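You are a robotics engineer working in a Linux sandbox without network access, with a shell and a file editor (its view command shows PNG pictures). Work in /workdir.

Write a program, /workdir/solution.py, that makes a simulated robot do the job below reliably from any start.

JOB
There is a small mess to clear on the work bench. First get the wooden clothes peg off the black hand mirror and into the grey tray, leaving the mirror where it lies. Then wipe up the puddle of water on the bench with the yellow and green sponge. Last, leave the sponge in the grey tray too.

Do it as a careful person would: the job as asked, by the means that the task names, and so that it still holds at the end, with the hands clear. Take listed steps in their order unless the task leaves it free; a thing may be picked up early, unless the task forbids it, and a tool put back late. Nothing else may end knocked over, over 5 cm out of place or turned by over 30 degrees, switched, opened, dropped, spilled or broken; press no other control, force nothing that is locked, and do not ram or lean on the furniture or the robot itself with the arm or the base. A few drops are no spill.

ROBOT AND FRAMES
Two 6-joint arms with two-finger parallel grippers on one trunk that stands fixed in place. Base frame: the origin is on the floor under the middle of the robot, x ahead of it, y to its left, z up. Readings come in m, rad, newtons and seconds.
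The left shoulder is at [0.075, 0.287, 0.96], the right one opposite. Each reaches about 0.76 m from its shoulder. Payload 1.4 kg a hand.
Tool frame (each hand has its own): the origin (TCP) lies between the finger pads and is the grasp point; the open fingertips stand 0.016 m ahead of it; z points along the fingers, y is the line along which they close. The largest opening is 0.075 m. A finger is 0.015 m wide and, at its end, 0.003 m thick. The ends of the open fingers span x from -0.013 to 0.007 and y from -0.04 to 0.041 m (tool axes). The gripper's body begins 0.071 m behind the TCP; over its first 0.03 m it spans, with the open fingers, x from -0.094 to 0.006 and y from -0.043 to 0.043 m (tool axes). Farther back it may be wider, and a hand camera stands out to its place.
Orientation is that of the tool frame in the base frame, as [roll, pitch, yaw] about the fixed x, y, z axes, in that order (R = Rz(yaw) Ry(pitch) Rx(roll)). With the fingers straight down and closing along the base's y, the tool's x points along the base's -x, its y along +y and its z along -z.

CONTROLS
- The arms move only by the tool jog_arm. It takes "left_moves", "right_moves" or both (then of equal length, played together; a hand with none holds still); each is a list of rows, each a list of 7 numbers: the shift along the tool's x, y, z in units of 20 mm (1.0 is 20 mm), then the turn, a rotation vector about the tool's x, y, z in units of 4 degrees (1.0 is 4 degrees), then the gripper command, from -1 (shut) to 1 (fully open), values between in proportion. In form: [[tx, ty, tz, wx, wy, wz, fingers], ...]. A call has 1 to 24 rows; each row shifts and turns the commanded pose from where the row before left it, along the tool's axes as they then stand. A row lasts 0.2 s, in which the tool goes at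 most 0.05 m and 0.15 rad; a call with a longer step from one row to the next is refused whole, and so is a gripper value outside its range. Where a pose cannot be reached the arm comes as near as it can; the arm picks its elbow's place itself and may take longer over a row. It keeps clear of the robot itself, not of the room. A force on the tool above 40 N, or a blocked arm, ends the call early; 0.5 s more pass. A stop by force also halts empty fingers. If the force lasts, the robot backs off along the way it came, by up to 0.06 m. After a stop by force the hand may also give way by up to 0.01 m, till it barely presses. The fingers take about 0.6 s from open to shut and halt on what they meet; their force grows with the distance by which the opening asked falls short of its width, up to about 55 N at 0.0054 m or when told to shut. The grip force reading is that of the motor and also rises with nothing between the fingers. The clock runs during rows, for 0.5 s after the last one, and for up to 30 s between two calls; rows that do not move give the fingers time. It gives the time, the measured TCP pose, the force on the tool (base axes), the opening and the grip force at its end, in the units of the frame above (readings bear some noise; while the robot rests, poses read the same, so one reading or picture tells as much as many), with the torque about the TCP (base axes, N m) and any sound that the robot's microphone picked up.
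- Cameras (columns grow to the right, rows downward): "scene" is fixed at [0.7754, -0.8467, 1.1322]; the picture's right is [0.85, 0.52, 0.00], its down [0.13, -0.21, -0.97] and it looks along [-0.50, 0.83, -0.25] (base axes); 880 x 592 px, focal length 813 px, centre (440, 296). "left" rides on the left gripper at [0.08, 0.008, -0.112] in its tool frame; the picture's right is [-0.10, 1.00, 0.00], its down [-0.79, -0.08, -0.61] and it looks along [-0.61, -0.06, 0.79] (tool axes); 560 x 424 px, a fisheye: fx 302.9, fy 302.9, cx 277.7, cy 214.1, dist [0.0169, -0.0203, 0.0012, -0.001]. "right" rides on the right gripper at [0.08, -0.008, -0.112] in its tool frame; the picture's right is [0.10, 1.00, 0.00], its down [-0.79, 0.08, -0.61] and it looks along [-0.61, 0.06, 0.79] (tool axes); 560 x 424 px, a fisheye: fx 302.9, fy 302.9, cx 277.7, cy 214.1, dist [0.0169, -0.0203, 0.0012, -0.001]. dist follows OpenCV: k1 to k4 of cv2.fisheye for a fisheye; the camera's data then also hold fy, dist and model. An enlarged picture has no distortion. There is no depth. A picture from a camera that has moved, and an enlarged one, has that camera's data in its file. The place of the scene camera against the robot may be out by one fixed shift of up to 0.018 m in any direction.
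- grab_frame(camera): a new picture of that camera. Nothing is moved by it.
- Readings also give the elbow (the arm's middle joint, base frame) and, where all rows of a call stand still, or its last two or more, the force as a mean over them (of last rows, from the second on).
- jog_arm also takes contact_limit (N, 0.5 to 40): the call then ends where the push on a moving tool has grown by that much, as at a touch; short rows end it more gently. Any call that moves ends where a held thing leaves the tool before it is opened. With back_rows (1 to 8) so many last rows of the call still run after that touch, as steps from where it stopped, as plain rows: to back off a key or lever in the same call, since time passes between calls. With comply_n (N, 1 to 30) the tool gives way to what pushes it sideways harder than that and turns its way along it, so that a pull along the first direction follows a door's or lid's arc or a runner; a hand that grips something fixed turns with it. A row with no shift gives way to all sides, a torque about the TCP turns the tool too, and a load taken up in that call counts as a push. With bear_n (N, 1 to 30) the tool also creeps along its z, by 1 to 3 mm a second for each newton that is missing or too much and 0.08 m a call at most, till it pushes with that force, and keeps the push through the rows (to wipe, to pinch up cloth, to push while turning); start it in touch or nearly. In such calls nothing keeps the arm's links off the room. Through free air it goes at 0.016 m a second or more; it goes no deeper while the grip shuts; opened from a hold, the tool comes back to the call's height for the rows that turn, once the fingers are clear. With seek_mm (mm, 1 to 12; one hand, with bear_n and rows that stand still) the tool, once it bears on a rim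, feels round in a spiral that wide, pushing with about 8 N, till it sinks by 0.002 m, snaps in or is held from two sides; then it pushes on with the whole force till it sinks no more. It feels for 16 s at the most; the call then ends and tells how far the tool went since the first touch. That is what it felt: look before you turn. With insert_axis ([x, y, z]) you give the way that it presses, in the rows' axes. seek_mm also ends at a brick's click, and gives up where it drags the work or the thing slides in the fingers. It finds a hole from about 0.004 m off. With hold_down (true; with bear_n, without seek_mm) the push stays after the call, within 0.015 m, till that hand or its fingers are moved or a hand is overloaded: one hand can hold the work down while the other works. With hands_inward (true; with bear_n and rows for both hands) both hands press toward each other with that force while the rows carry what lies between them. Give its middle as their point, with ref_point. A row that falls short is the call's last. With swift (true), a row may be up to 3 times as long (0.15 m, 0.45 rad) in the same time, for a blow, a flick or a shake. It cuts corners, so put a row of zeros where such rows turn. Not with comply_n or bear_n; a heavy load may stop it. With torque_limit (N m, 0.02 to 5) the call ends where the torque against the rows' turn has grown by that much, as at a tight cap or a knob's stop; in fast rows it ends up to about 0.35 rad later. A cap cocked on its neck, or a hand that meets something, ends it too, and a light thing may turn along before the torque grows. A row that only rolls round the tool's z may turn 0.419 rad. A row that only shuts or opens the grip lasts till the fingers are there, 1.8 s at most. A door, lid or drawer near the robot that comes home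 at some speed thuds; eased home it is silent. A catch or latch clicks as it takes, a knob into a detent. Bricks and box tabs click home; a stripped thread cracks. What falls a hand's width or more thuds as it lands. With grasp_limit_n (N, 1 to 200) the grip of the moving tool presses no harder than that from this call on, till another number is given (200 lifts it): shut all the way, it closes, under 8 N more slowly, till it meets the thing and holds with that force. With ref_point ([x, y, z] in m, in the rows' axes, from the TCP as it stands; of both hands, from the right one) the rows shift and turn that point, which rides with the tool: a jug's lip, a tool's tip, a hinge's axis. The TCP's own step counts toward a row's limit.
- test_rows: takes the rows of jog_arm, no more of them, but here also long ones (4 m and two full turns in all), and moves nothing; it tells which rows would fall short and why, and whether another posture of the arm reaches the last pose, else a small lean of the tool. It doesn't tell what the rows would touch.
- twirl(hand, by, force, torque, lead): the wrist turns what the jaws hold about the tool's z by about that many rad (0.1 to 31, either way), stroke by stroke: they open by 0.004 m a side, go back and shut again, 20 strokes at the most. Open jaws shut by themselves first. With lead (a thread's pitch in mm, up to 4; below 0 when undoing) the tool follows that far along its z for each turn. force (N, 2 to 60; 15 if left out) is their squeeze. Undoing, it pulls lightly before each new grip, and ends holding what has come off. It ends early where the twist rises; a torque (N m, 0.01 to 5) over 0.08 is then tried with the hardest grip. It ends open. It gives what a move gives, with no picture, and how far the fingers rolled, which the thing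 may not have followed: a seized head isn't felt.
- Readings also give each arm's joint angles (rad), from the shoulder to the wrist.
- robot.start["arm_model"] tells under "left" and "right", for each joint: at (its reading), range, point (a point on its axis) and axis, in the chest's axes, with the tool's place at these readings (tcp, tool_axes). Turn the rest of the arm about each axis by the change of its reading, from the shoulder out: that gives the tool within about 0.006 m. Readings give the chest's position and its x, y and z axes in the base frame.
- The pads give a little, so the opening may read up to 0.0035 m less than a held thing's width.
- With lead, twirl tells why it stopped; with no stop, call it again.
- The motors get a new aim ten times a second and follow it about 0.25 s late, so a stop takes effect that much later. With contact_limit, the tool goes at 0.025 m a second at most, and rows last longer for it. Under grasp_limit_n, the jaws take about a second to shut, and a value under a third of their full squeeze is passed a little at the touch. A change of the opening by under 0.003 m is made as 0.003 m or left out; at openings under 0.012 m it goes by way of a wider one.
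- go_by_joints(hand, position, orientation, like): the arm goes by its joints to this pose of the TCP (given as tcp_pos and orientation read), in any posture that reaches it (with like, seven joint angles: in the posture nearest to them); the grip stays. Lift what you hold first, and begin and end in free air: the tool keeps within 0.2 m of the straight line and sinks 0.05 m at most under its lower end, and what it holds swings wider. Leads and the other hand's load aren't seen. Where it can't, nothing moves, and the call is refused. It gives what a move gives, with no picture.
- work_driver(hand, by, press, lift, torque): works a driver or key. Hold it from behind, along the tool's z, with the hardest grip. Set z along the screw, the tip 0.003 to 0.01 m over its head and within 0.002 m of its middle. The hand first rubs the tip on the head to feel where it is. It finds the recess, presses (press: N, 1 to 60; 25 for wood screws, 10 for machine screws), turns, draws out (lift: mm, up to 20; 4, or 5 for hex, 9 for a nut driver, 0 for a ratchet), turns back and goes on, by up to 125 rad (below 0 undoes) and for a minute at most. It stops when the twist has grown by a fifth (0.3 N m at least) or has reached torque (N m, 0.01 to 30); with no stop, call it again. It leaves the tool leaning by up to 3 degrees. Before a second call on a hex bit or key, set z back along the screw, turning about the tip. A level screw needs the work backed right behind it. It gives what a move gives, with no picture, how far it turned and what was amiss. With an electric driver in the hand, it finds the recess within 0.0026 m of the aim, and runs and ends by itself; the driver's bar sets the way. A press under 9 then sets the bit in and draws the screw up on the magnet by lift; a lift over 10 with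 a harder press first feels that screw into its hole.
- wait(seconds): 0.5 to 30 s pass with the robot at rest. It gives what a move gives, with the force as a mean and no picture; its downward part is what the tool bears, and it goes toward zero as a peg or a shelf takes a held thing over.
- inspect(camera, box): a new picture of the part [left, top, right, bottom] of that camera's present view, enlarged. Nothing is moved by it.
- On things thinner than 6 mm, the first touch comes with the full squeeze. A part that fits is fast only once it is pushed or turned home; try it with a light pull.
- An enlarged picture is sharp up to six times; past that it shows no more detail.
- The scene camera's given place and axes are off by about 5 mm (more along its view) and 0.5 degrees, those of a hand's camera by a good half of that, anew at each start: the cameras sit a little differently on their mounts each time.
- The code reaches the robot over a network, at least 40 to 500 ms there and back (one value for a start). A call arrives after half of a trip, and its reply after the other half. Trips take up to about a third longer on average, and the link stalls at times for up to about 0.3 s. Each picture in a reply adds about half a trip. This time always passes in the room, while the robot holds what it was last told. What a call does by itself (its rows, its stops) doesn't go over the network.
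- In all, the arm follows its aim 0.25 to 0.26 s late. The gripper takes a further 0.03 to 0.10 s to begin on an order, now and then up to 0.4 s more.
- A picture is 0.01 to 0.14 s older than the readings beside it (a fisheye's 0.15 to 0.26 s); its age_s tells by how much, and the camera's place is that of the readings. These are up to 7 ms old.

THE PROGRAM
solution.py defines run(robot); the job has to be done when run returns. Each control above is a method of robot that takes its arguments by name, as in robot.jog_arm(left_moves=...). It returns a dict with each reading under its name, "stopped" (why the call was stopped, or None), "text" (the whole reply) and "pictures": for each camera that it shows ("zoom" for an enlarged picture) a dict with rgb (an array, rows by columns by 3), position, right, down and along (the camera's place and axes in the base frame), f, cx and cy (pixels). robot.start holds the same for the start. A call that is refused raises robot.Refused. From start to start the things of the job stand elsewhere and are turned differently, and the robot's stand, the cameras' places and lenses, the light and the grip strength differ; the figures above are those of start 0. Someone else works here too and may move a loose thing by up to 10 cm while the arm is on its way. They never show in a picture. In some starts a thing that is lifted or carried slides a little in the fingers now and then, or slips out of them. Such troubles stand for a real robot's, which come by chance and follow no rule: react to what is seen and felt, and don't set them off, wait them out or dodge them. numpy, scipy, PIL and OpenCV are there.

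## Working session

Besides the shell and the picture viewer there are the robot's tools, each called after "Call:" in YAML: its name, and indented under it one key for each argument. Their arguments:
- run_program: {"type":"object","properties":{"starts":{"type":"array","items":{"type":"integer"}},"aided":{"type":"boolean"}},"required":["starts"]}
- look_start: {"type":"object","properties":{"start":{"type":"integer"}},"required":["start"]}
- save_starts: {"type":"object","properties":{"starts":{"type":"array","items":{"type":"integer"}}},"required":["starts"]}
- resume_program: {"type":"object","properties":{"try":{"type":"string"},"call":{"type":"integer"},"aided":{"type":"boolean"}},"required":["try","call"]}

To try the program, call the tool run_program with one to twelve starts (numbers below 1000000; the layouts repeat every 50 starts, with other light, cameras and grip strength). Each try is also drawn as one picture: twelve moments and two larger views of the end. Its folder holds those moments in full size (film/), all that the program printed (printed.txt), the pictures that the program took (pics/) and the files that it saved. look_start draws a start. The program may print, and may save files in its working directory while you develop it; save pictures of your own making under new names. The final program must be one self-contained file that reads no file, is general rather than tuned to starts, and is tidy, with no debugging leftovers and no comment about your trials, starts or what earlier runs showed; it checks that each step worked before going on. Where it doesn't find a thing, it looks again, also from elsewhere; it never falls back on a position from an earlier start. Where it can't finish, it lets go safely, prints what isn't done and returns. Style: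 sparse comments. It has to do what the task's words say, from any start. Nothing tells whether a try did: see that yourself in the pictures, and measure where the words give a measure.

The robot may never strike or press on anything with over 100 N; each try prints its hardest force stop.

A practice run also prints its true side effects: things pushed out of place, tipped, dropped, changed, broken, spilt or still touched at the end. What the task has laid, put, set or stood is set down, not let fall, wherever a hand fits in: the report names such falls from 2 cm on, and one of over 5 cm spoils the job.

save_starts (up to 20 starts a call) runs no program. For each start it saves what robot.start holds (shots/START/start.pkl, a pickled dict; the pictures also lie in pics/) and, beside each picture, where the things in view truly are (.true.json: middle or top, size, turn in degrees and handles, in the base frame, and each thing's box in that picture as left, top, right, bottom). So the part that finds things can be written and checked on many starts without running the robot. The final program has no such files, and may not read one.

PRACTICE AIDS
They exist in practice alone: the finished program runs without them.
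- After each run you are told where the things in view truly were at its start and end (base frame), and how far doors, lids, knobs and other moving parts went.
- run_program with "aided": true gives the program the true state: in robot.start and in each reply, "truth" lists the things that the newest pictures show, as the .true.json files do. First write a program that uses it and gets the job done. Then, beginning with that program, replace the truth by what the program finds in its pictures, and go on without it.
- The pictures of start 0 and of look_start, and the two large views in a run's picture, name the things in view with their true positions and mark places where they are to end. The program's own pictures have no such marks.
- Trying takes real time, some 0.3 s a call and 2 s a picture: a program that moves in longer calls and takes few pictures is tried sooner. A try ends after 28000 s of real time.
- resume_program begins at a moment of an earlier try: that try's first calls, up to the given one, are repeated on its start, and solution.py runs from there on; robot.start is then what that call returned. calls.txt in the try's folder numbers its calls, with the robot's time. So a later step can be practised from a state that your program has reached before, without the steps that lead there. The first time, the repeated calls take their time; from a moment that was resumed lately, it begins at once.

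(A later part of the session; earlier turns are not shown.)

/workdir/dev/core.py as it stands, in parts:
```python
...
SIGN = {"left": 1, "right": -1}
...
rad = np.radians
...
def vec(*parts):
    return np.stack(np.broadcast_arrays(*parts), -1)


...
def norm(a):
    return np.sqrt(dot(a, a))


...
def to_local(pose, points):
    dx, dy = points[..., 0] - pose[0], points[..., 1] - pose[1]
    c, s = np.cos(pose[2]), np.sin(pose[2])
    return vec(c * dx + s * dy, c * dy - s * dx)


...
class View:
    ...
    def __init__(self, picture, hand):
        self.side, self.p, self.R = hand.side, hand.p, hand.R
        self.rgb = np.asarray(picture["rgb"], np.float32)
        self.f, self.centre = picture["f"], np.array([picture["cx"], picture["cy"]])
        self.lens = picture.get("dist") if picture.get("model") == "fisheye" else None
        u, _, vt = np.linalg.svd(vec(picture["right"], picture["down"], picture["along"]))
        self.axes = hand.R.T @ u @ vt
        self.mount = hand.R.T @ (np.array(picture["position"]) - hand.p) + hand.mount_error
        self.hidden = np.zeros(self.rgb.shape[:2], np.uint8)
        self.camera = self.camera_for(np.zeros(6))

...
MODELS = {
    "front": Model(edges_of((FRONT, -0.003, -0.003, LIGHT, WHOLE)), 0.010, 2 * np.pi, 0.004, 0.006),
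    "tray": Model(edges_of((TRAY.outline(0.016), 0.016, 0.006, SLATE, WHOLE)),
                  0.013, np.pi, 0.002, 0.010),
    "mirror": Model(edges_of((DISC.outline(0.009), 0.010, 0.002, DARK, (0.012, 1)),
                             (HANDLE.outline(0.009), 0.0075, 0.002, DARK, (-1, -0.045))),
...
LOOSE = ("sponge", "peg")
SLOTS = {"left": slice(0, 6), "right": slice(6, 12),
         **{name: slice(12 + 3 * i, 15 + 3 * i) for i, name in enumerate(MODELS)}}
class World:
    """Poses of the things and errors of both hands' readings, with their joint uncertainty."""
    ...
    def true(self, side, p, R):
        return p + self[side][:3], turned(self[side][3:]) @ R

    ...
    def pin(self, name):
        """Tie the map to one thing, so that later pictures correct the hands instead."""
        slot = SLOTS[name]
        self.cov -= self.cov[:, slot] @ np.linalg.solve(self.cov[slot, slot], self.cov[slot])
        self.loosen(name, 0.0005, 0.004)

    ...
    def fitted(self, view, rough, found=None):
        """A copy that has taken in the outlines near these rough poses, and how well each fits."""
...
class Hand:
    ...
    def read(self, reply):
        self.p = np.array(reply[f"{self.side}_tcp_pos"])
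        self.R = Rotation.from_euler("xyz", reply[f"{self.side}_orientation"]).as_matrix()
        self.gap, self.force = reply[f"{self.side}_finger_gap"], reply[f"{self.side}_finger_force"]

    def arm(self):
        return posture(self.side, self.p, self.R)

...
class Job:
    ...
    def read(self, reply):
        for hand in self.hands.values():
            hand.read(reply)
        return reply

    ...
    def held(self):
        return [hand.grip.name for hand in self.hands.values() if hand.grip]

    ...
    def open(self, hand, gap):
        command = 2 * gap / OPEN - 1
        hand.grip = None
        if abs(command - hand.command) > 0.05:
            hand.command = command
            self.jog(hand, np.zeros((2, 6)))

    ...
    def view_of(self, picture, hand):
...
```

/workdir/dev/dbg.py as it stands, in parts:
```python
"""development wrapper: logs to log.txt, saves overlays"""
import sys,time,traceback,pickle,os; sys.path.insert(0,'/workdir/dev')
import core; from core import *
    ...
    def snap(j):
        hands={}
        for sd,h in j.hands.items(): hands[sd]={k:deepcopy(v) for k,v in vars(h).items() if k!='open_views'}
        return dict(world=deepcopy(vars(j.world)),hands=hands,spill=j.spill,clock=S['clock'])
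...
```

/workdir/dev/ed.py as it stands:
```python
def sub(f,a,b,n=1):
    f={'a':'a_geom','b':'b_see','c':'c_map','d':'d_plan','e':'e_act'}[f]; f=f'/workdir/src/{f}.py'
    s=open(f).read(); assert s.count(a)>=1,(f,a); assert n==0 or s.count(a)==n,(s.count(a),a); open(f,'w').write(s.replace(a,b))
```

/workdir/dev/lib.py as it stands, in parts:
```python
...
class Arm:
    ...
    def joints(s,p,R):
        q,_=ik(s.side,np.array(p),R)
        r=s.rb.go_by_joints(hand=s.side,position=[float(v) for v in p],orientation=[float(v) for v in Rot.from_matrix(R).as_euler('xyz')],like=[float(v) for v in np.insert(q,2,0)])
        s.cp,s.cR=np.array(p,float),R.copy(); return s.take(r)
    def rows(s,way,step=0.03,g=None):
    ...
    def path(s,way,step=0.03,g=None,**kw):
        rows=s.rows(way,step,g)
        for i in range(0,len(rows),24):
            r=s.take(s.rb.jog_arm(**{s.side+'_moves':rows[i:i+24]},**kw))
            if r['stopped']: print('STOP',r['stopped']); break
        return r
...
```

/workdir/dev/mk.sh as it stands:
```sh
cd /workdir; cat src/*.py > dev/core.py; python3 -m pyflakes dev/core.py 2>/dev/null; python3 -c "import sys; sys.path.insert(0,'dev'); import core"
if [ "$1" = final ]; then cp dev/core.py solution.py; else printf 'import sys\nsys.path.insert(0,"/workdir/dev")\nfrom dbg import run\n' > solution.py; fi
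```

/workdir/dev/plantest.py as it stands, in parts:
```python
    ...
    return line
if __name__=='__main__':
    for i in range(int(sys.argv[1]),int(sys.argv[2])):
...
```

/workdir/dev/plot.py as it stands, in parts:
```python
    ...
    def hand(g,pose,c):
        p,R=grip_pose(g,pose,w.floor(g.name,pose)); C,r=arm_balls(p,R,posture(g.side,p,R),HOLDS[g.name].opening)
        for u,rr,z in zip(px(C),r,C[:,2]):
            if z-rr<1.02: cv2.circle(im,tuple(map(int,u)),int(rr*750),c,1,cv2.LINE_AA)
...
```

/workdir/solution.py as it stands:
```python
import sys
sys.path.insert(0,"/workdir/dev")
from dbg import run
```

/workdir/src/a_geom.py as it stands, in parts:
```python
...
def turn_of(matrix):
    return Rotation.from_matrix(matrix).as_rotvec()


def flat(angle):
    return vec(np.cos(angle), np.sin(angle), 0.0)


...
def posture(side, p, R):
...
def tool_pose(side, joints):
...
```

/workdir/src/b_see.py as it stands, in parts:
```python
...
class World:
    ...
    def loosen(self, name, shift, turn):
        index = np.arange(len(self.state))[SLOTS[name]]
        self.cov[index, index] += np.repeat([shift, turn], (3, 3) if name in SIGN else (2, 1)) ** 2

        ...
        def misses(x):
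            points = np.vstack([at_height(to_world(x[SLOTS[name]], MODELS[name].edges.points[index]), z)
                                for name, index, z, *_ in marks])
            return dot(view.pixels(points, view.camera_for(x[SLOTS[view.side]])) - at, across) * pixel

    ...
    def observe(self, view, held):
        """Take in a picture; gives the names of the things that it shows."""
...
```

View /workdir/tmp/m0.png

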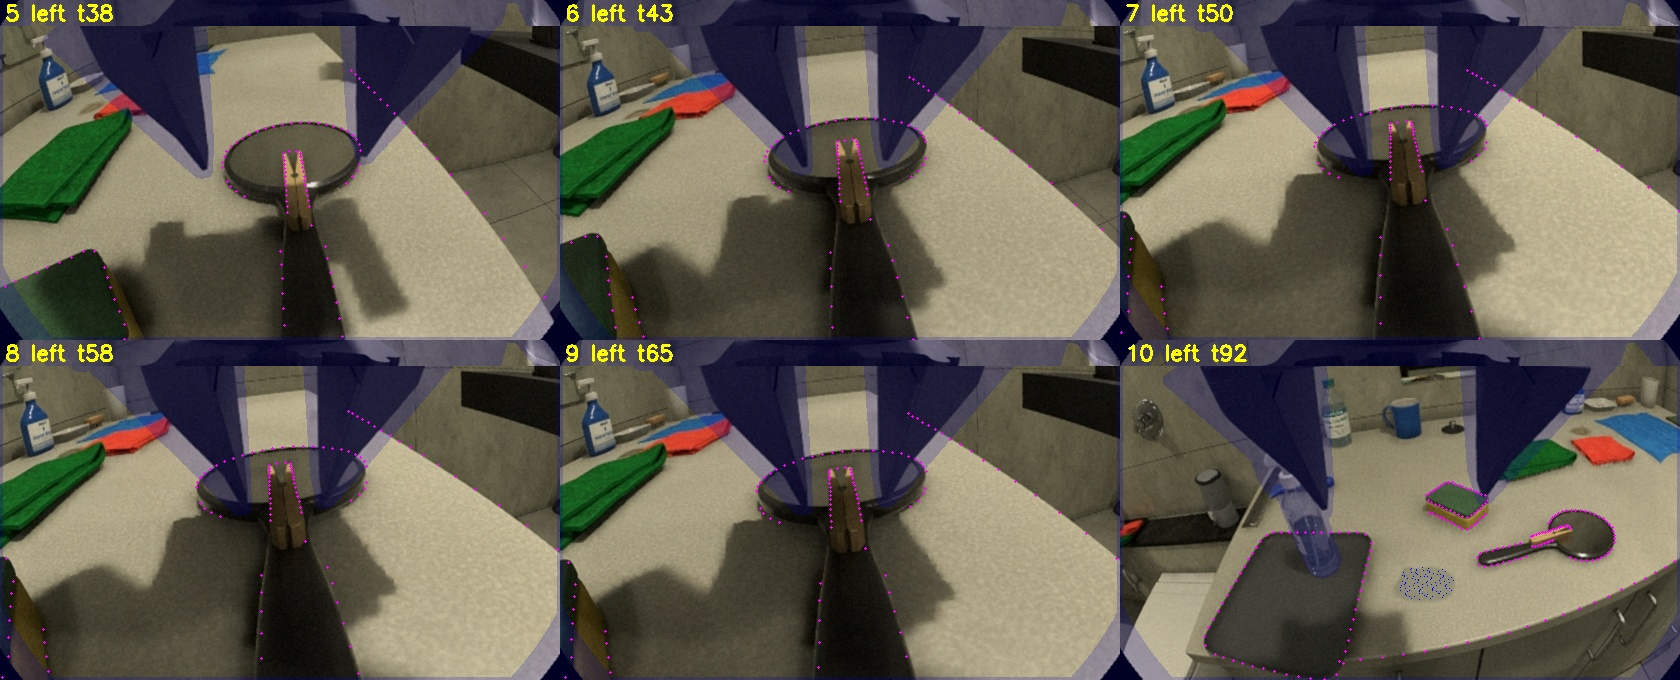

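```bash
cd /workdir; cat > dev/rp.py <<'E'
"""offline replay of recorded looks"""
import sys,glob,pickle,json; sys.path.insert(0,'/workdir/dev')
import core; from core import *
np.set_printoptions(precision=3,suppress=True,linewidth=220)
def truth(s):
    out={}
    for f in glob.glob(f'/workdir/shots/{s%50}/pics/*.true.json'):
        d=json.load(open(f)); d=d if isinstance(d,list) else d.get('things',d)
        for t in d: out[t['name']]=t
    P=lambda n:np.r_[out[n]['centre'][:2],rad(out[n]['yaw'])]
    m=P('hand mirror')
    return dict(mirror=m,tray=P('tray'),sponge=P('sponge'),peg=P('clothes peg'),front=np.array([m[0]-.12,0,0]),bottle=P('labelled spray bottle')[:2])
def load(f):
    d=pickle.load(open(f,'rb')); d['pic']=dict(d['pic']); d['pic']['rgb']=cv2.imdecode(d['pic']['rgb'],1); return d
def job_of(snap):
    j=Job.__new__(Job); j.world=World(); vars(j.world).update(deepcopy(snap['world'])); j.hands={}
    for sd,h in snap['hands'].items():
        j.hands[sd]=Hand(sd); vars(j.hands[sd]).update(deepcopy(h))
    j.spill=snap['spill']; return j
def looks(run): return sorted(glob.glob(f'/workdir/runs/{run}/looks/*.pkl'))
E
cat > tmp/absfix.py <<'E'
import sys; sys.path.insert(0,'/workdir/dev')
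from rp import *
out={}
for run in sorted(glob.glob('runs/015_*')):
    run=run[5:]; s=int(run.split('start')[1]); T=truth(s); rows=[]
    L=[load(f) for f in looks(run)]; sp0=L[3]['after']['world']['state'][SLOTS['sponge']]
    for i,d in enumerate(L):
        j=job_of(d['after']); w=j.world; h=j.hands[d['side']]
        h.mount_error=L[-1]['after']['hands'][d['side']]['mount_error']
        use=[n for n in d['fits'] if n in('front','tray','mirror') or n=='sponge' and norm(w['sponge']-sp0)<.03 and norm((w['sponge']-sp0)[:2])<.008]
        if not use: continue
        ref=[n for n in use if n!='front'] or use
        shift=np.mean([(T[n]-w[n])[:2] for n in ref],0); w.state[SLOTS[h.side]][:2]+=shift
        w.cov=np.diag(np.r_[([.01]*3+[.05]*3)*2,[1e-4]*15]**2)
        for n in MODELS:
            if n in use or n in('front','tray','mirror'): w.state[SLOTS[n]]=T[n]
        if w.bottle_spot is not None: w.bottle_spot=to_local(T['tray'],T['bottle'])
        v=j.view_of(d['pic'],h); w2,fits=w.fitted(v,{n:T[n] for n in use})
        sl=SLOTS[h.side]; rows.append(dict(i=i+1,side=h.side,q=h.arm().joints,p=h.p,R=h.R,fix=w2[h.side],cov=w2.cov[sl,sl],fits=fits,held=j.held()))
    out[s]=rows
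    print(s,'mirror err',(L[4]['after']['world']['state'][SLOTS['mirror']]-T['mirror'])*1000,'tray',(L[4]['after']['world']['state'][SLOTS['tray']]-T['tray'])[:2]*1000,'bottle',(job_of(L[4]['after']).world.bottle-T['bottle'])*1000)
pickle.dump(out,open('tmp/absfix.pkl','wb'))
for r in out[24]+out[27]: print(r['i'],r['side'][0],np.round(r['q'],2),np.round(r['fix']*np.repeat([1000,57.3],3),1),np.round(np.sqrt(r['cov'].diagonal())[:3]*1000,1),''.join(f'{n[0]}{v:.1f}' for n,v in r['fits'].items()))
E
python3 tmp/absfix.py
```

```text
Traceback (most recent call last):
  File "/workdir/tmp/absfix.py", line 5, in <module>
    run=run[5:]; s=int(run.split('start')[1]); T=truth(s); rows=[]
                                                 ~~~~~^^^
  File "/workdir/dev/rp.py", line 12, in truth
    return dict(mirror=m,tray=P('tray'),sponge=P('sponge'),peg=P('clothes peg'),front=np.array([m[0]-.12,0,0]),bottle=P('labelled spray bottle')[:2])
                                               ~^^^^^^^^^^
  File "/workdir/dev/rp.py", line 10, in <lambda>
    P=lambda n:np.r_[out[n]['centre'][:2],rad(out[n]['yaw'])]
                                              ~~~~~~^^^^^^^
KeyError: 'yaw'
```

```bash
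cd /workdir; python3 - <<'E'
import json,glob
for s in (22,24):
  for t in json.load(open(glob.glob(f'shots/{s}/pics/*scene*.true.json')[0])):
    if t['name'] in('sponge','hand mirror','clothes peg'): print(t)
E
grep -n "yaw" dev/lib.py dev/pt.py | head
```

```text
dev/lib.py:8:def ori(yaw,pitch=0,roll=0):
dev/lib.py:9:    """yaw: heading the camera looks; pitch>0 fingers point forward; roll>0 fingers point left"""
dev/lib.py:10:    return rz(yaw)@rv([0,-pitch,0])@rv([roll,0,0])@DOWNTraceback (most recent call last):
  File "<stdin>", line 4, in <module>
TypeError: string indices must be integers, not 'str'
grep: dev/pt.py: No such file or directory
```

```bash
cd /workdir; cat dev/pt.sh; python3 - <<'E'
import json,glob
for s in (22,24):
  d=json.load(open(glob.glob(f'shots/{s}/pics/*scene*.true.json')[0]))
  for t in d['things']:
    if t['name'] in('sponge','hand mirror','clothes peg'): print(t)
E
ls tmp/*.py dev/*.py
```

```text
export OMP_NUM_THREADS=1 OPENBLAS_NUM_THREADS=1; cd /workdir; python3 dev/plantest.py 0 15 > tmp/p0.txt & sleep 3; python3 dev/plantest.py 15 30 > tmp/p1.txt; wait; cat tmp/p0.txt tmp/p1.txt
{'name': 'clothes peg', 'centre': [0.496, -0.1, 0.817], 'size': [0.072, 0.007, 0.01], 'yaw': -90.0, 'tilt': 1, 'foot_top_z': [0.811, 0.822], 'box': [403, 273, 417, 301]}
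{'name': 'sponge', 'centre': [0.61, 0.111, 0.816], 'corners': [[0.657, 0.085, 0.803], [0.652, 0.145, 0.817], [0.563, 0.136, 0.829], [0.568, 0.077, 0.803]], 'top_z': 0.832, 'box': [228, 330, 325, 382]}
{'name': 'hand mirror', 'centre': [0.5, -0.1, 0.806], 'size': [0.235, 0.115, 0.012], 'yaw': -90.0, 'tilt': 0, 'foot_top_z': [0.8, 0.812], 'handles': [[0.5, -0.03, 0.806]], 'box': [380, 259, 455, 334]}
{'name': 'clothes peg', 'centre': [0.496, -0.1, 0.817], 'size': [0.072, 0.007, 0.01], 'yaw': -90.0, 'tilt': 1, 'foot_top_z': [0.811, 0.822], 'box': [430, 414, 461, 457]}
{'name': 'sponge', 'centre': [0.628, 0.016, 0.816], 'corners': [[0.682, 0.02, 0.803], [0.645, 0.067, 0.817], [0.574, 0.012, 0.829], [0.611, -0.035, 0.803]], 'top_z': 0.832, 'box': [546, 376, 647, 440]}
{'name': 'hand mirror', 'centre': [0.5, -0.1, 0.806], 'size': [0.235, 0.115, 0.012], 'yaw': -90.0, 'tilt': 0, 'foot_top_z': [0.8, 0.812], 'handles': [[0.5, -0.03, 0.806]], 'box': [368, 388, 495, 518]}
dev/aid.py
dev/core.py
dev/dbg.py
dev/drag.py
dev/ed.py
dev/fr2.py
dev/fr3.py
dev/fr4.py
dev/fric.py
dev/gt.py
dev/lib.py
dev/mt.py
dev/off.py
dev/ov.py
dev/plantest.py
dev/plot.py
dev/rp.py
dev/sheet.py
dev/shots.py
dev/sum.py
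dev/vis.py
tmp/absfix.py
tmp/kin.py
tmp/mont.py
tmp/t.py
tmp/t2.py
```

```bash
cd /workdir; python3 - <<'E'
s=open('dev/rp.py').read()
s=s.replace("    m=P('hand mirror')\n","""    m=P('hand mirror'); c=np.array(out['sponge']['corners'])[:,:2]; e=sorted([c[0]-c[1]+c[3]-c[2],c[0]-c[3]+c[1]-c[2]],key=norm)[1]
    out['sponge']['yaw']=np.degrees(np.arctan2(e[1],e[0])); out['clothes peg']['centre'][0]+=.004
""")
open('dev/rp.py','w').write(s)
E
python3 tmp/absfix.py
```

```text
22 mirror err [   6.871   -5.973 6290.99 ] tray [ 3.208 -3.748] bottle [ 4.853 -3.635]
24 mirror err [   9.443   -9.68  6273.89 ] tray [14.752 -8.67 ] bottle [15.771 -9.946]
26 mirror err [  11.012    3.916 6294.031] tray [3.733 5.19 ] bottle [6.008 7.288]
27 mirror err [   3.819    3.457 6275.6  ] tray [6.069 4.411] bottle [7.022 1.922]
28 mirror err [   4.473    7.436 6286.84 ] tray [0.918 3.733] bottle [2.585 6.412]
64 mirror err [   2.23     3.827 6257.212] tray [12.345  5.431] bottle [10.187  6.004]
70 mirror err [  11.62     1.765 6294.278] tray [ 10.752 -14.348] bottle [  8.976 -17.922]
75 mirror err [   3.136    5.04  6284.906] tray [  5.055 -10.017] bottle [  5.052 -13.281]
1 l [0.72 0.07 1.41 1.29 1.89 0.65] [ -3.5  10.3 -10.8   4.6   2.9  -0.7] [2.1 2.3 2. ] f0.8t0.9m0.9
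2 l [-0.4  -0.21  1.66  1.29  1.27 -0.6 ] [-12.1  -7.5 -13.6  -1.3   3.1  -0.7] [2.4 1.4 3.1] f0.9t0.9m0.9
3 r [ 0.64 -0.    1.5   1.21  1.79  0.42] [-6.6 -2.2 -0.1 -1.5  0.3  0.7] [1.7 2.2 2.5] f0.8t0.8m0.9s0.9
4 r [-0.36 -0.17  1.63  1.39  1.17 -0.91] [-5.5 -2.3 -1.4  0.2 -0.   1. ] [2.4 1.5 3.8] f0.9t0.9m0.9s0.9
5 l [ 0.66  0.98  0.79  0.88  1.23 -0.78] [  4.1  17.8 -15.3   4.4   2.6  -1.1] [0.8 1.  0.8] f0.8m0.8s0.8
6 l [ 0.67  1.01  0.87  0.72  1.15 -0.75] [  5.3  17.4 -16.3   5.    2.5  -0.9] [0.6 0.9 0.7] f0.8m0.7s0.9
7 l [ 0.68  1.03  0.9   0.66  1.14 -0.74] [  5.3  18.5 -18.7   4.9   2.5  -0.9] [0.7 1.2 0.7] f0.8m0.7s0.8
8 l [ 0.68  1.02  0.92  0.64  1.14 -0.75] [  4.9  15.1 -16.9   5.    2.7  -0.6] [0.6 1.  0.7] f0.8m0.7s0.8
9 l [ 0.68  1.01  0.92  0.65  1.14 -0.74] [  4.8  17.2 -18.3   5.    2.4  -0.8] [0.7 1.1 0.7] f0.8m0.7s0.7
10 l [0.72 0.07 1.42 1.28 1.89 0.66] [ -3.2  11.9 -10.8   4.5   3.   -0.8] [1.4 2.2 1.5] f0.8t0.9m0.9s1.0
11 l [-0.4  -0.21  1.67  1.3   1.27 -0.6 ] [-11.9  -7.8 -15.   -1.4   2.9  -0.8] [2.4 1.5 3.2] f0.7t0.9m0.9
12 l [ 0.66  0.98  0.79  0.89  1.23 -0.76] [  4.   17.5 -15.2   4.5   2.7  -1. ] [0.8 1.  0.8] f0.8m0.8s0.8
13 l [ 0.67  0.99  0.9   0.69  1.16 -0.72] [  4.9  18.  -17.8   4.8   2.5  -1. ] [0.7 0.9 0.7] f0.8m0.7s0.8
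14 l [ 0.68  1.02  0.9   0.66  1.16 -0.72] [  5.1  14.1 -16.3   5.6   2.   -1.2] [0.6 2.2 1.9] f0.8m0.7
15 l [-0.22  0.21  2.05  0.43  1.03 -0.77] [-1.9 -5.4 -9.7  0.1  4.3 -0.9] [1.2 0.8 1. ] f0.8t0.9m0.8
16 l [-0.25  0.19  2.08  0.43  1.09 -0.84] [ -3.3  -5.4 -10.3  -0.1   4.4  -0.8] [1.2 0.8 1.2] f0.8t0.9m0.9
19 l [ 0.38  0.77  1.31  0.19  1.25 -0.26] [ -5.1   5.  -19.2   3.8   3.5   0.5] [1.3 3.  3.5] m1.0
20 l [0.53 0.87 0.96 0.73 1.93 0.62] [ -3.1  13.9 -11.3   4.5   4.2  -0.2] [7.6 6.9 6.6] t0.7
21 l [0.54 0.93 0.96 0.65 1.92 0.62] [ -1.3  14.6 -12.2   3.5   5.9  -1.5] [7.1 7.1 6.1] t0.8
22 l [0.53 0.97 0.92 0.65 1.93 0.61] [ -1.   14.5 -13.1   3.3   5.8  -1.8] [7.  7.3 6. ] t0.7
23 l [0.53 0.98 0.91 0.67 1.93 0.62] [ -1.3  13.3 -13.5   3.5   5.6  -1.8] [7.  7.2 5.9] t0.8
24 l [0.52 1.02 0.88 0.65 1.92 0.61] [ -1.6  15.2 -12.7   3.3   6.2  -1.9] [7.1 7.2 5.8] t0.8
26 l [0.83 0.67 1.34 1.07 2.2  1.65] [ 8.  27.2 -9.2  4.4  4.5 -3.3] [3.9 3.3 1.9] t0.6m0.7
27 l [ 0.19 -0.07  2.44  0.07  1.55  0.08] [ -6.6   1.8 -13.2   2.3   4.9  -0.1] [1.4 2.6 1.3] f0.8t0.8m0.9
28 r [-0.36 -0.18  1.63  1.39  1.17 -0.91] [-6.1 -0.8 -1.1  0.1  0.1  0.9] [3.5 1.8 5.7] f0.9t0.8m0.8
29 l [0.7  0.69 1.3  1.2  2.2  1.81] [ 10.8  16.7 -10.9   4.3   6.2   0. ] [3.6 1.7 2. ] t0.7m0.8
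30 l [ 0.14 -0.1   2.46  0.07  1.49 -0.  ] [ -7.1   2.3 -14.3   2.    4.8  -0.3] [1.7 2.8 1.5] f0.7t0.8m0.9
31 r [-0.36 -0.18  1.64  1.39  1.16 -0.91] [-6.3 -0.7 -1.2  0.1  0.   0.9] [3.5 1.8 5.7] f0.9t0.8m0.8
32 l [ 0.13 -0.16  2.38  0.22  1.52 -0.03] [ -5.1   3.8 -15.5   1.8   4.7  -0.8] [1.1 0.9 1.1] f0.7t0.9m0.9
33 l [0.72 0.08 1.4  1.28 1.9  0.66] [ -3.8   9.5 -11.7   4.8   2.9  -0.7] [2.3 2.3 2. ] f0.8t1.0m0.7
34 l [0.72 0.08 1.4  1.28 1.9  0.66] [ -4.    9.2 -11.9   4.8   2.9  -0.6] [2.3 2.3 2. ] f0.8t1.0m0.8
35 l [-0.41 -0.2   1.66  1.3   1.27 -0.61] [-11.2  -7.5 -13.1  -1.3   3.2  -0.9] [2.5 1.5 3.2] f0.8t0.9m0.9
1 l [0.72 0.07 1.41 1.29 1.89 0.66] [-8.1 -5.2  1.8 -0.2 -3.6 -0.7] [1.8 2.2 1.8] f0.9t0.8m0.9s0.9
2 l [-0.39 -0.2   1.66  1.28  1.28 -0.6 ] [-10.5   5.3   1.7   2.7  -3.1  -0.4] [2.6 1.4 3.3] f0.8t0.8m0.9s1.0
3 r [ 0.64 -0.    1.48  1.22  1.79  0.42] [-3.5 -2.7 -1.8 -3.3 -0.4  2. ] [1.6 2.2 2.1] f0.7t0.9m0.9s0.9
4 r [-0.36 -0.17  1.63  1.39  1.17 -0.91] [-5.7 -0.8 -0.8 -2.   0.2  2.3] [2.4 1.6 4.2] f0.9t0.8m0.9s1.0
5 r [ 0.11  0.69  1.36  0.99  0.8  -1.41] [ 3.8 -2.6 -3.9 -1.7 -0.7  2. ] [0.8 1.5 0.8] f0.9t0.8m0.7s1.0
6 r [ 0.13  0.71  1.44  0.85  0.82 -1.33] [ 2.  -2.5 -4.  -1.5 -1.9  1.9] [0.8 1.1 0.5] f0.8t0.8m0.8
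7 r [ 0.14  0.74  1.47  0.79  0.83 -1.33] [ 2.7 -2.7 -4.6 -1.7 -1.6  1.7] [0.7 1.  0.4] f0.8t0.4m0.7
8 r [0.95 0.88 1.13 0.39 1.55 0.02] [ 2.3 -3.7 -7.4 -3.5 -1.5  0.9] [1.5 2.6 2.4] t0.9
9 r [0.94 0.82 1.21 0.33 1.53 0.04] [ 0.1 -2.1 -8.7 -3.5 -1.6  0.8] [1.5 2.6 2.6] t0.8
10 l [0.41 0.9  1.08 0.4  1.53 0.05] [-3.9 -1.5  5.1  0.6 -2.6 -0.3] [0.8 0.5 0.6] m0.8s0.9
11 l [ 0.42  0.94  1.11  0.36  1.52 -0.01] [-4.4 -1.1  5.4  1.  -2.3  0. ] [0.7 0.5 0.5] m0.8s1.0
12 l [0.39 0.69 1.45 0.24 1.55 0.03] [-6.  -4.7  6.   1.1 -1.8 -0.2] [2.3 1.2 1.1] t0.8m0.9
13 l [0.41 0.88 0.97 0.87 1.69 0.32] [-4.5 -4.7  4.4  0.6 -2.8 -0.5] [3.5 1.8 1.5] t0.7m0.9
14 l [0.42 0.92 0.97 0.83 1.71 0.33] [-3.6 -5.   4.2  1.1 -2.1 -0.3] [3.7 2.4 1.9] t0.6m0.8
15 l [0.42 0.98 0.9  0.84 1.7  0.32] [-3.8 -6.9  2.8  1.  -1.8 -0.8] [3.6 2.1 1.8] t0.6m0.8
16 l [0.41 0.99 0.88 0.85 1.7  0.33] [-4.5 -7.7  3.2  1.  -1.8 -0.8] [3.6 2.1 1.8] t0.6m0.8
17 l [0.41 0.99 0.88 0.85 1.7  0.33] [-3.5 -8.   2.4  0.9 -1.6 -1.1] [3.5 2.2 1.9] t0.7m0.7
18 l [0.4  1.05 0.85 0.84 1.7  0.32] [-7.3 -9.   2.5  0.6 -2.4 -2.1] [8.7 3.3 5.3] t0.8
19 l [0.4  1.12 0.74 0.86 1.69 0.31] [-7.3 -6.2  3.8  0.6 -2.6 -1.3] [8.7 3.6 5.1] t0.7
20 l [0.42 0.9  0.99 0.85 1.74 0.41] [-3.4 -5.3  3.7  1.  -1.9 -0.6] [3.3 2.2 1.5] t0.7m0.8
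21 l [0.19 0.7  1.35 0.66 1.62 0.12] [-4.3 -2.5  3.7  1.1 -3.4 -1. ] [7.2 4.8 3.6] t0.8
22 r [-0.37 -0.16  1.61  1.41  1.17 -0.93] [-5.8 -2.6 -3.2 -1.7 -0.1  2.4] [3.4 1.7 6. ] f0.8t0.9m0.9
23 l [0.2  0.61 1.4  0.71 1.6  0.13] [-4.2 -1.4  2.2  1.5 -3.3 -1. ] [5.8 3.5 3.3] t0.8
24 l [0.72 0.07 1.41 1.28 1.89 0.66] [-7.  -6.4  2.7 -0.1 -3.4 -0.6] [2.4 2.6 2.1] f0.9t0.8m0.9
25 l [0.72 0.07 1.41 1.28 1.89 0.66] [-6.9 -6.3  2.5 -0.1 -3.4 -0.6] [2.4 2.6 2.1] f0.9t0.8m0.9
26 l [-0.4  -0.21  1.65  1.29  1.28 -0.6 ] [-11.    5.7   0.6   2.7  -3.3  -0.4] [2.9 1.5 3.6] f0.8t0.9m0.9
```

```bash
cd /workdir; cat > tmp/jfit.py <<'E'
import sys; sys.path.insert(0,'/workdir/dev')
from rp import *
out=pickle.load(open('tmp/absfix.pkl','rb'))
def jac(side,q):
    p,R=tool_pose(side,q); P,RR=tool_pose(side,q+1e-5*np.eye(6))
    return np.c_[P-p,turn_of(RR@R.T)].T/1e-5
def grav(side,q,p,R):
    a=posture(side,p,R); o=flat(-SIGN[side]*q[0]); com=p-R@np.array([.03,0,.11])
    m=[(0.5*(a.shoulder+a.elbow),1.0),(0.5*(a.wrist+a.elbow),1.0),(a.motor,.5),(com,.9)]
    t=lambda pt,ms:sum(w*((c-pt)@o) for c,w in ms)
    return np.array([0,t(a.shoulder,m),t(a.elbow,m[1:]),t(a.wrist,m[2:]),0,0])
U=np.repeat([1000,57.3],3)
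for mode in ('const','joint','joint+mount','joint+grav','joint+mount+base','all'):
    res=[];D=[]
    for s,rows in out.items():
        for side in SIGN:
            rs=[r for r in rows if r['side']==side and min(r['fits'].values())>.55]
            keep=[]
            for r in rs:
                if keep and norm(r['q']-keep[-1]['q'])<.3:
                    if np.trace(r['cov'][:3,:3])<np.trace(keep[-1]['cov'][:3,:3]): keep[-1]=r
                else: keep.append(r)
            if len(keep)<4: continue
            A=[];sg=[]
            for r in keep:
                J=jac(side,r['q']); R=r['R']
                blocks={'const':(np.eye(6),[.02]*3+[.1]*3),'joint':(J,[.04]*6),'mount':(np.block([[R,0*R],[0*R,R]]),[.002]*3+[.006]*3),'grav':(J*grav(side,r['q'],r['p'],R),[.05]*6),'base':(np.eye(6),[.003]*3+[.004]*3)}
                names=('joint','mount','grav','base') if mode=='all' else mode.split('+')
                A.append(np.hstack([blocks[n][0] for n in names])); sg=np.concatenate([blocks[n][1] for n in names])
            W=[np.linalg.inv(r['cov']+np.diag(np.repeat([.002,.005],3)**2)) for r in keep]
            def solve(idx):
                H=np.diag(1/sg**2)+sum(A[i].T@W[i]@A[i] for i in idx); return np.linalg.solve(H,sum(A[i].T@W[i]@keep[i]['fix'] for i in idx))
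            D.append((s,side,solve(range(len(keep)))))
            for k in range(2,len(keep)):
                if np.trace(keep[k]['cov'][:3,:3])<.006**2: res.append((keep[k]['fix']-A[k]@solve(range(k)))*U)
    res=np.array(res); print(mode,len(res),'prediction rms',np.round(res.std(0),1),'mean',np.round(res.mean(0),1),'max',np.round(abs(res).max(0),1))
    if mode=='joint':
        for s,sd,d in D: print('  ',s,sd,np.round(np.degrees(d[:6]),1))
E
python3 tmp/jfit.py
```

```text
const 72 prediction rms [4.9 6.6 4.2 1.6 1.1 0.6] mean [ 0.6 -0.9 -0.7 -0.   0.2  0. ] max [13.  20.1 15.3  4.2  3.3  2.4]
joint 72 prediction rms [6.9 4.8 4.8 0.7 0.9 0.5] mean [-1.3 -0.3 -0.9  0.  -0.3  0.1] max [17.4 12.1 14.9  2.   2.5  2.4]
   22 left [-0.1  1.8 -1.9  3.3  0.5 -0.9]
   24 left [-0.7  2.3 -1.8  4.3  0.3 -2. ]
   26 left [-0.2 -0.4  0.6 -0.5 -0.7 -1.4]
   26 right [-0.6  1.  -1.2  2.2 -0.  -0.1]
   27 left [ 0.9 -2.   2.9 -3.   1.4 -0.7]
   27 right [ 0.1  0.7 -0.7  1.3  1.2 -3.1]
   28 left [-0.2 -1.8  2.1 -1.8 -1.1  0.2]
   28 right [-0.6  3.2 -3.8  5.3  1.9 -1.5]
   64 left [-0.1 -2.2  2.9 -3.5 -0.2  5.3]
   64 right [-0.5  0.7 -1.1  1.7 -0.4 -0.7]
   70 left [-0.6 -0.6  0.7  0.8 -1.4 -1.6]
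   70 right [-0.7  2.4 -2.9  4.7 -0.1  1.2]
   75 left [-0.3 -1.6  2.2 -1.8 -0.8  1. ]
   75 right [-0.6  0.7 -0.6  1.6 -0.2  2.9]
joint+mount 72 prediction rms [5.7 3.6 3.6 0.7 0.8 0.5] mean [-0.6 -0.9 -0.8 -0.  -0.2  0.1] max [16.4 10.5 13.   2.2  2.3  2.5]
joint+grav 72 prediction rms [6.  5.3 4.5 0.6 0.9 0.5] mean [-0.3 -0.5 -0.4 -0.  -0.3  0.1] max [17.4 12.5 17.2  2.7  3.   2.4]
joint+mount+base 72 prediction rms [4.7 2.9 2.7 0.7 0.8 0.5] mean [-0.  -0.6 -0.6 -0.  -0.1  0. ] max [12.5 12.9  7.9  2.1  2.5  2.6]
all 72 prediction rms [4.7 3.1 3.2 0.6 0.8 0.5] mean [ 0.3 -0.6 -0.1 -0.1 -0.2  0. ] max [14.4 12.   8.6  2.6  2.2  2.5]
```

```bash
cd /workdir; cat > tmp/jfit2.py <<'E'
import sys; sys.path.insert(0,'/workdir/dev')
from rp import *
from scipy.optimize import minimize
from scipy.linalg import block_diag
exec(open('tmp/jfit.py').read().split("for mode")[0].split("from rp import *")[1])
sets=[]
for s,rows in out.items():
    for side in SIGN:
        rs=[r for r in rows if r['side']==side and min(r['fits'].values())>.55]; keep=[]
        for r in rs:
            if keep and norm(r['q']-keep[-1]['q'])<.3:
                if np.trace(r['cov'][:3,:3])<np.trace(keep[-1]['cov'][:3,:3]): keep[-1]=r
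            else: keep.append(r)
        for r in keep:
            J=jac(side,r['q']); R=r['R']; r['J']=J
            r['A']=np.hstack([J,np.block([[R,0*R],[0*R,R]]),np.eye(6),(J*grav(side,r['q'],r['p'],R))[:,1:4]])
        sets.append(keep)
names=['j1','j2','j3','j4','j5','j6','tx','ty','tz','trx','try','trz','bx','by','bz','brx','bry','brz','g2','g3','g4','np','nr','nj1','nj2','nj3','nj4','nj5','nj6']
x0=np.log([.02]*6+[.003]*3+[.02]*3+[.003]*3+[.005]*3+[.02]*3+[.002,.005]+[.003]*6)
def K(x,k):
    s=np.exp(x); A=np.vstack([r['A'] for r in k])
    return A*s[:21]**2@A.T+block_diag(*[r['cov']*.5+np.diag(np.repeat(s[21:23],3)**2)+r['J']*s[23:]**2@r['J'].T for r in k])
def nll(x):
    t=0
    for k in sets:
        C=K(x,k); y=np.concatenate([r['fix'] for r in k]); t+=.5*y@np.linalg.solve(C,y)+.5*np.linalg.slogdet(C)[1]
    return t+.1*((x-x0)**2).sum()
r=minimize(nll,x0,method='L-BFGS-B',options=dict(maxiter=60)); print(nll(x0),r.fun)
print({n:round(float(v)*1000,1) for n,v in zip(names,np.exp(r.x))})
res=[]
for k in sets:
    C=K(r.x,k); y=np.concatenate([q['fix'] for q in k])
    for i in range(2,len(k)):
        if np.trace(k[i]['cov'][:3,:3])<.006**2: res.append((y[6*i:6*i+6]-C[6*i:6*i+6,:6*i]@np.linalg.solve(C[:6*i,:6*i],y[:6*i]))*U)
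res=np.array(res); print(len(res),'prediction rms',np.round(res.std(0),1),'mean',np.round(res.mean(0),1),'max',np.round(abs(res).max(0),1))
E
OMP_NUM_THREADS=1 python3 tmp/jfit2.py
```

```text
-3338.9192564191053 -3532.351921371226
{'j1': 6.5, 'j2': 2.1, 'j3': 9.7, 'j4': 48.4, 'j5': 14.9, 'j6': 25.9, 'tx': 3.0, 'ty': 0.9, 'tz': 0.7, 'trx': 2.8, 'try': 6.4, 'trz': 23.2, 'bx': 10.9, 'by': 1.7, 'bz': 0.5, 'brx': 3.7, 'bry': 15.2, 'brz': 3.3, 'g2': 6.1, 'g3': 5.6, 'g4': 116.3, 'np': 1.6, 'nr': 0.5, 'nj1': 0.6, 'nj2': 0.7, 'nj3': 0.3, 'nj4': 0.4, 'nj5': 0.4, 'nj6': 1.4}
72 prediction rms [3.9 3.  2.5 0.5 0.8 0.5] mean [ 0.4 -0.2 -0.2  0.   0.1 -0. ] max [11.  15.9  5.7  1.9  2.6  2.5]
```

```bash
cd /workdir; cat > tmp/jfit3.py <<'E'
exec(open('tmp/jfit2.py').read().split("r=minimize")[0])
def mirror_sign(side): return 1
def fitmean(x,cols):
    H=np.diag(1/np.exp(x0[:21][cols])**2)/9; b=0
    for k in sets:
        A=np.vstack([r['A'][:,cols] for r in k]); Ci=np.linalg.inv(K(x,k)); H=H+A.T@Ci@A; b=b+A.T@Ci@np.concatenate([r['fix0'] for r in k])
    return np.linalg.solve(H,b),np.sqrt(np.linalg.inv(H).diagonal())
for k in sets:
    for r in k: r['fix0']=r['fix']
x=x0; cols=[0,1,2,3,4,5,6,8,10,12,14,16,18,19,20]
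for it in range(3):
    m,sd=fitmean(x,cols)
    for k in sets:
        for r in k: r['fix']=r['fix0']-r['A'][:,cols]@m
    r_=minimize(nll,x,method='L-BFGS-B',options=dict(maxiter=25)); x=r_.x
print(r_.fun,{names[c]:(round(float(v)*1000,1),round(float(e)*1000,1)) for c,v,e in zip(cols,m,sd)})
print({n:round(float(v)*1000,1) for n,v in zip(names,np.exp(x))})
res=[]
for k in sets:
    C=K(x,k); y=np.concatenate([q['fix'] for q in k])
    for i in range(2,len(k)):
        if np.trace(k[i]['cov'][:3,:3])<.006**2: res.append((y[6*i:6*i+6]-C[6*i:6*i+6,:6*i]@np.linalg.solve(C[:6*i,:6*i],y[:6*i]))*U)
res=np.array(res); print(len(res),'prediction rms',np.round(res.std(0),1),'mean',np.round(res.mean(0),1),'max',np.round(abs(res).max(0),1))
E
OMP_NUM_THREADS=1 python3 tmp/jfit3.py
```

```text
-3606.7208933961106 {'j1': (-2.8, 1.8), 'j2': (-2.0, 2.4), 'j3': (-2.5, 11.5), 'j4': (25.3, 10.8), 'j5': (-0.3, 3.7), 'j6': (6.5, 8.2), 'tx': (5.0, 0.8), 'tz': (3.4, 1.3), 'try': (5.6, 1.1), 'bx': (2.2, 2.6), 'bz': (3.3, 1.8), 'bry': (-16.6, 1.6), 'g2': (8.0, 1.4), 'g3': (-16.8, 20.1), 'g4': (84.3, 27.6)}
{'j1': 6.0, 'j2': 2.1, 'j3': 5.0, 'j4': 41.6, 'j5': 14.5, 'j6': 26.7, 'tx': 0.3, 'ty': 1.0, 'tz': 0.8, 'trx': 1.9, 'try': 2.1, 'trz': 22.6, 'bx': 10.6, 'by': 1.7, 'bz': 0.4, 'brx': 3.3, 'bry': 4.0, 'brz': 4.0, 'g2': 1.0, 'g3': 3.5, 'g4': 15.2, 'np': 1.6, 'nr': 0.5, 'nj1': 0.8, 'nj2': 0.5, 'nj3': 0.3, 'nj4': 0.4, 'nj5': 0.4, 'nj6': 2.2}
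72 prediction rms [3.2 2.6 2.6 0.4 0.7 0.5] mean [-0.  -0.1  0.1  0.   0.1 -0. ] max [ 7.9 13.5  6.9  1.4  2.5  2.5]
```

```bash
cd /workdir; cp -r src tmp/src_v15; python3 - <<'E'
import sys; sys.path.insert(0,'dev')
from ed import sub
sub('a','''def joint_play(arm):''','''def error_slopes(side, joints):
    """How the tool shifts and turns with offsets of the joints, of the hand in its axes and of the arm."""
    p, R = tool_pose(side, joints + 1e-5 * np.eye(7, 6))
    by_joints = np.c_[p[:6] - p[6], turn_of(R[:6] @ R[6].T)].T / 1e-5
    return np.c_[by_joints, np.eye(6, 3) @ R[6], np.eye(6)]


def joint_play(arm):''')
sub('b','''SLOTS = {"left": slice(0, 6), "right": slice(6, 12),
         **{name: slice(12 + 3 * i, 15 + 3 * i) for i, name in enumerate(MODELS)}}
''','''OFFSETS = np.array([7, 4, 10, 50, 15, 35, 3, 2, 2, 11, 4, 2, 4, 15, 4]) / 1000
SPREADS = {**{side: np.ones(6) for side in SIGN}, **{f"{side} offsets": OFFSETS for side in SIGN},
           **{name: np.full(3, 0.1) for name in MODELS}}
ENDS = np.cumsum([len(spread) for spread in SPREADS.values()])
SLOTS = {name: slice(end - len(spread), end) for (name, spread), end in zip(SPREADS.items(), ENDS)}
''')
sub('b','''        self.state = np.zeros(12 + 3 * len(MODELS))
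        self.cov = np.diag(np.r_[([0.01] * 3 + [0.06] * 3) * 2, [0.1] * 3 * len(MODELS)] ** 2)
''','''        self.state = np.zeros(ENDS[-1])
        self.cov = np.diag(np.concatenate(list(SPREADS.values())) ** 2)
        self.joints = dict.fromkeys(SIGN, np.full(6, 99.0))
''')
sub('b','''    def set(self, name, pose):''','''    def arm_moved(self, side, joints):
        """Carry what the offsets explain of a hand's error over to its new posture; the rest fades."""
        before, slot = self.joints[side], SLOTS[side]
        keep = np.exp(-norm(joints - before) / 0.6)
        step = np.eye(len(self.state))
        step[slot, slot] *= keep
        step[slot, SLOTS[f"{side} offsets"]] = error_slopes(side, joints) - keep * error_slopes(side, before)
        self.state, self.cov, self.joints[side] = step @ self.state, step @ self.cov @ step.T, joints
        self.loosen(side, *np.sqrt(1 - keep ** 2) * np.array([0.0025, 0.01]))

    def set(self, name, pose):''')
sub('b','''        prior = np.linalg.inv(self.cov)
''','''        prior, slopes = np.linalg.inv(self.cov), np.zeros((len(at), len(state)))
        active = np.r_[(SLOTS[view.side], *(SLOTS[m.name] for m in marks))]
''')
sub('b','''            slopes = vec(*((misses(state + 1e-5 * d) - miss) / 1e-5 for d in np.eye(len(state))))
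''','''            slopes[:, active] = vec(*((misses(state + 1e-5 * d) - miss) / 1e-5 for d in np.eye(len(state))[active]))
''')
sub('e','''        self.open_views, self.looked_from = [], None
''','''        self.open_views = []
''')
sub('e','''            hand.read(reply)
        return reply
''','''            hand.read(reply)
            self.world.arm_moved(hand.side, hand.arm().joints)
        return reply
''')
sub('e','''        joints = hand.arm().joints
        moved = 0 if hand.looked_from is None else min(norm(joints - hand.looked_from), 1.5)
        hand.looked_from = joints
        self.world.loosen(hand.side, 0.0005 + 0.008 * moved, 0.003 + 0.025 * moved)
''','''        self.world.loosen(hand.side, 0.0005, 0.002)
''')
E
bash dev/mk.sh; cat runs/015_start24/printed.txt | head -5; cat > dev/replay.py <<'E'
"""sequential replay of recorded looks with the present estimator; compares the hand's pose with a smoothed reference"""
import sys; sys.path.insert(0,'/workdir/dev')
from rp import *
OLD={"left": slice(0, 6), "right": slice(6, 12),**{n: slice(12+3*i,15+3*i) for i,n in enumerate(('front','tray','mirror','sponge','peg'))}}
def get(snap,n):
    st=snap['world']['state']; return st[(OLD if len(st)==27 else SLOTS)[n]].copy()
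def replay(run,each=None):
    L=[load(f) for f in looks(run)]; T=truth(int(run.split('start')[1])); j=Job.__new__(Job); j.world=w=World(); rows=[]
    for i,d in enumerate(L):
        j.hands={}
        for sd,h in d['after']['hands'].items():
            j.hands[sd]=Hand(sd); vars(j.hands[sd]).update(deepcopy(h)); w.arm_moved(sd,j.hands[sd].arm().joints)
        h=j.hands[d['side']]
        if i==4:
            w.pin('mirror'); w.bottle_spot=to_local(T['tray'],T['bottle']); off=(w['mirror']-get(d['before'],'mirror'))*(1,1,0)
        if i>=4:
            for n in LOOSE:
                if n in j.held() or norm(get(d['before'],n)-get(L[i-1]['after'],n))>.01: w.set(n,get(d['before'],n)+off)
        w.loosen(h.side,.0005,.002); prior=w[h.side]; pc=w.cov[SLOTS[h.side],SLOTS[h.side]].copy(); wb=deepcopy(w)
        v=j.view_of(d['pic'],h); seen=w.observe(v,j.held()); ch=w[h.side]-prior
        rows.append(dict(i=i+1,side=h.side,fix=w[h.side],ch=ch,chi=ch@np.linalg.solve(pc,ch),fits=v.fits,err={n:(w[n]-T[n])[:2] for n in('mirror','tray')},old=get(d['after'],h.side),peg=w['peg'],held=j.held()))
        if each: each(i+1,j,v,seen,wb,d)
    return rows
if __name__=='__main__':
    U=np.repeat([1000,57.3],3); chs=[]
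    for run in sorted(r for a in sys.argv[1].split(',') for r in glob.glob(f'/workdir/runs/{a}*')):
        run=run.split('/')[-1]; rows=replay(run)
        print(run,'mirror',np.round(rows[4]['err']['mirror']*1000),'tray',*[np.round(rows[k]['err']['tray']*1000) for k in(4,-1)],'fit %.2f'%np.mean([v for r in rows for v in r['fits'].values()]),'n',sum(len(r['fits']) for r in rows))
        for r in rows[4:]:
            chs.append(r['ch']*U)
            if r['chi']>25 or norm(r['ch'][:3])>.011 or not r['fits']: print('   ',r['i'],r['side'][0],'chi %.0f'%r['chi'],np.round(r['ch']*U,1),''.join(f'{n[0]}{v:.1f}' for n,v in r['fits'].items()),r['held'])
    print('change rms',np.round(np.std(chs,0),2))
E
export OMP_NUM_THREADS=1; time python3 dev/replay.py 015
```

```text
the fingers didn't close on the peg; looking again
Done: peg and sponge are in the tray, and the bench is dry.
015_start22 mirror [2. 2.] tray [-4.  3.] [-4.  3.] fit 0.87 n 70
015_start24 mirror [ 4. -1.] tray [8. 1.] [6. 0.] fit 0.85 n 127
015_start26 mirror [9. 2.] tray [-0.  3.] [2. 2.] fit 0.85 n 109
    10 l chi 8 [12.3  6.6 -0.9  0.8 -0.1  0.3] m0.8s0.9p0.9 []
015_start27 mirror [ 6. -2.] tray [10. -1.] [ 9. -2.] fit 0.86 n 82
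015_start28 mirror [ 1. -3.] tray [ 2. -4.] [ 1. -4.] fit 0.88 n 81
015_start64 mirror [ 5. -5.] tray [14. -4.] [12. -3.] fit 0.87 n 138
015_start70 mirror [ 4. -2.] tray [4. 0.] [ 5. -1.] fit 0.86 n 122
015_start75 mirror [ 2. -1.] tray [5. 0.] [ 5. -2.] fit 0.85 n 124
change rms [1.96 1.3  1.06 0.26 0.21 0.13]
real	0m40.910s
user	0m38.424s
sys	0m2.473s
```

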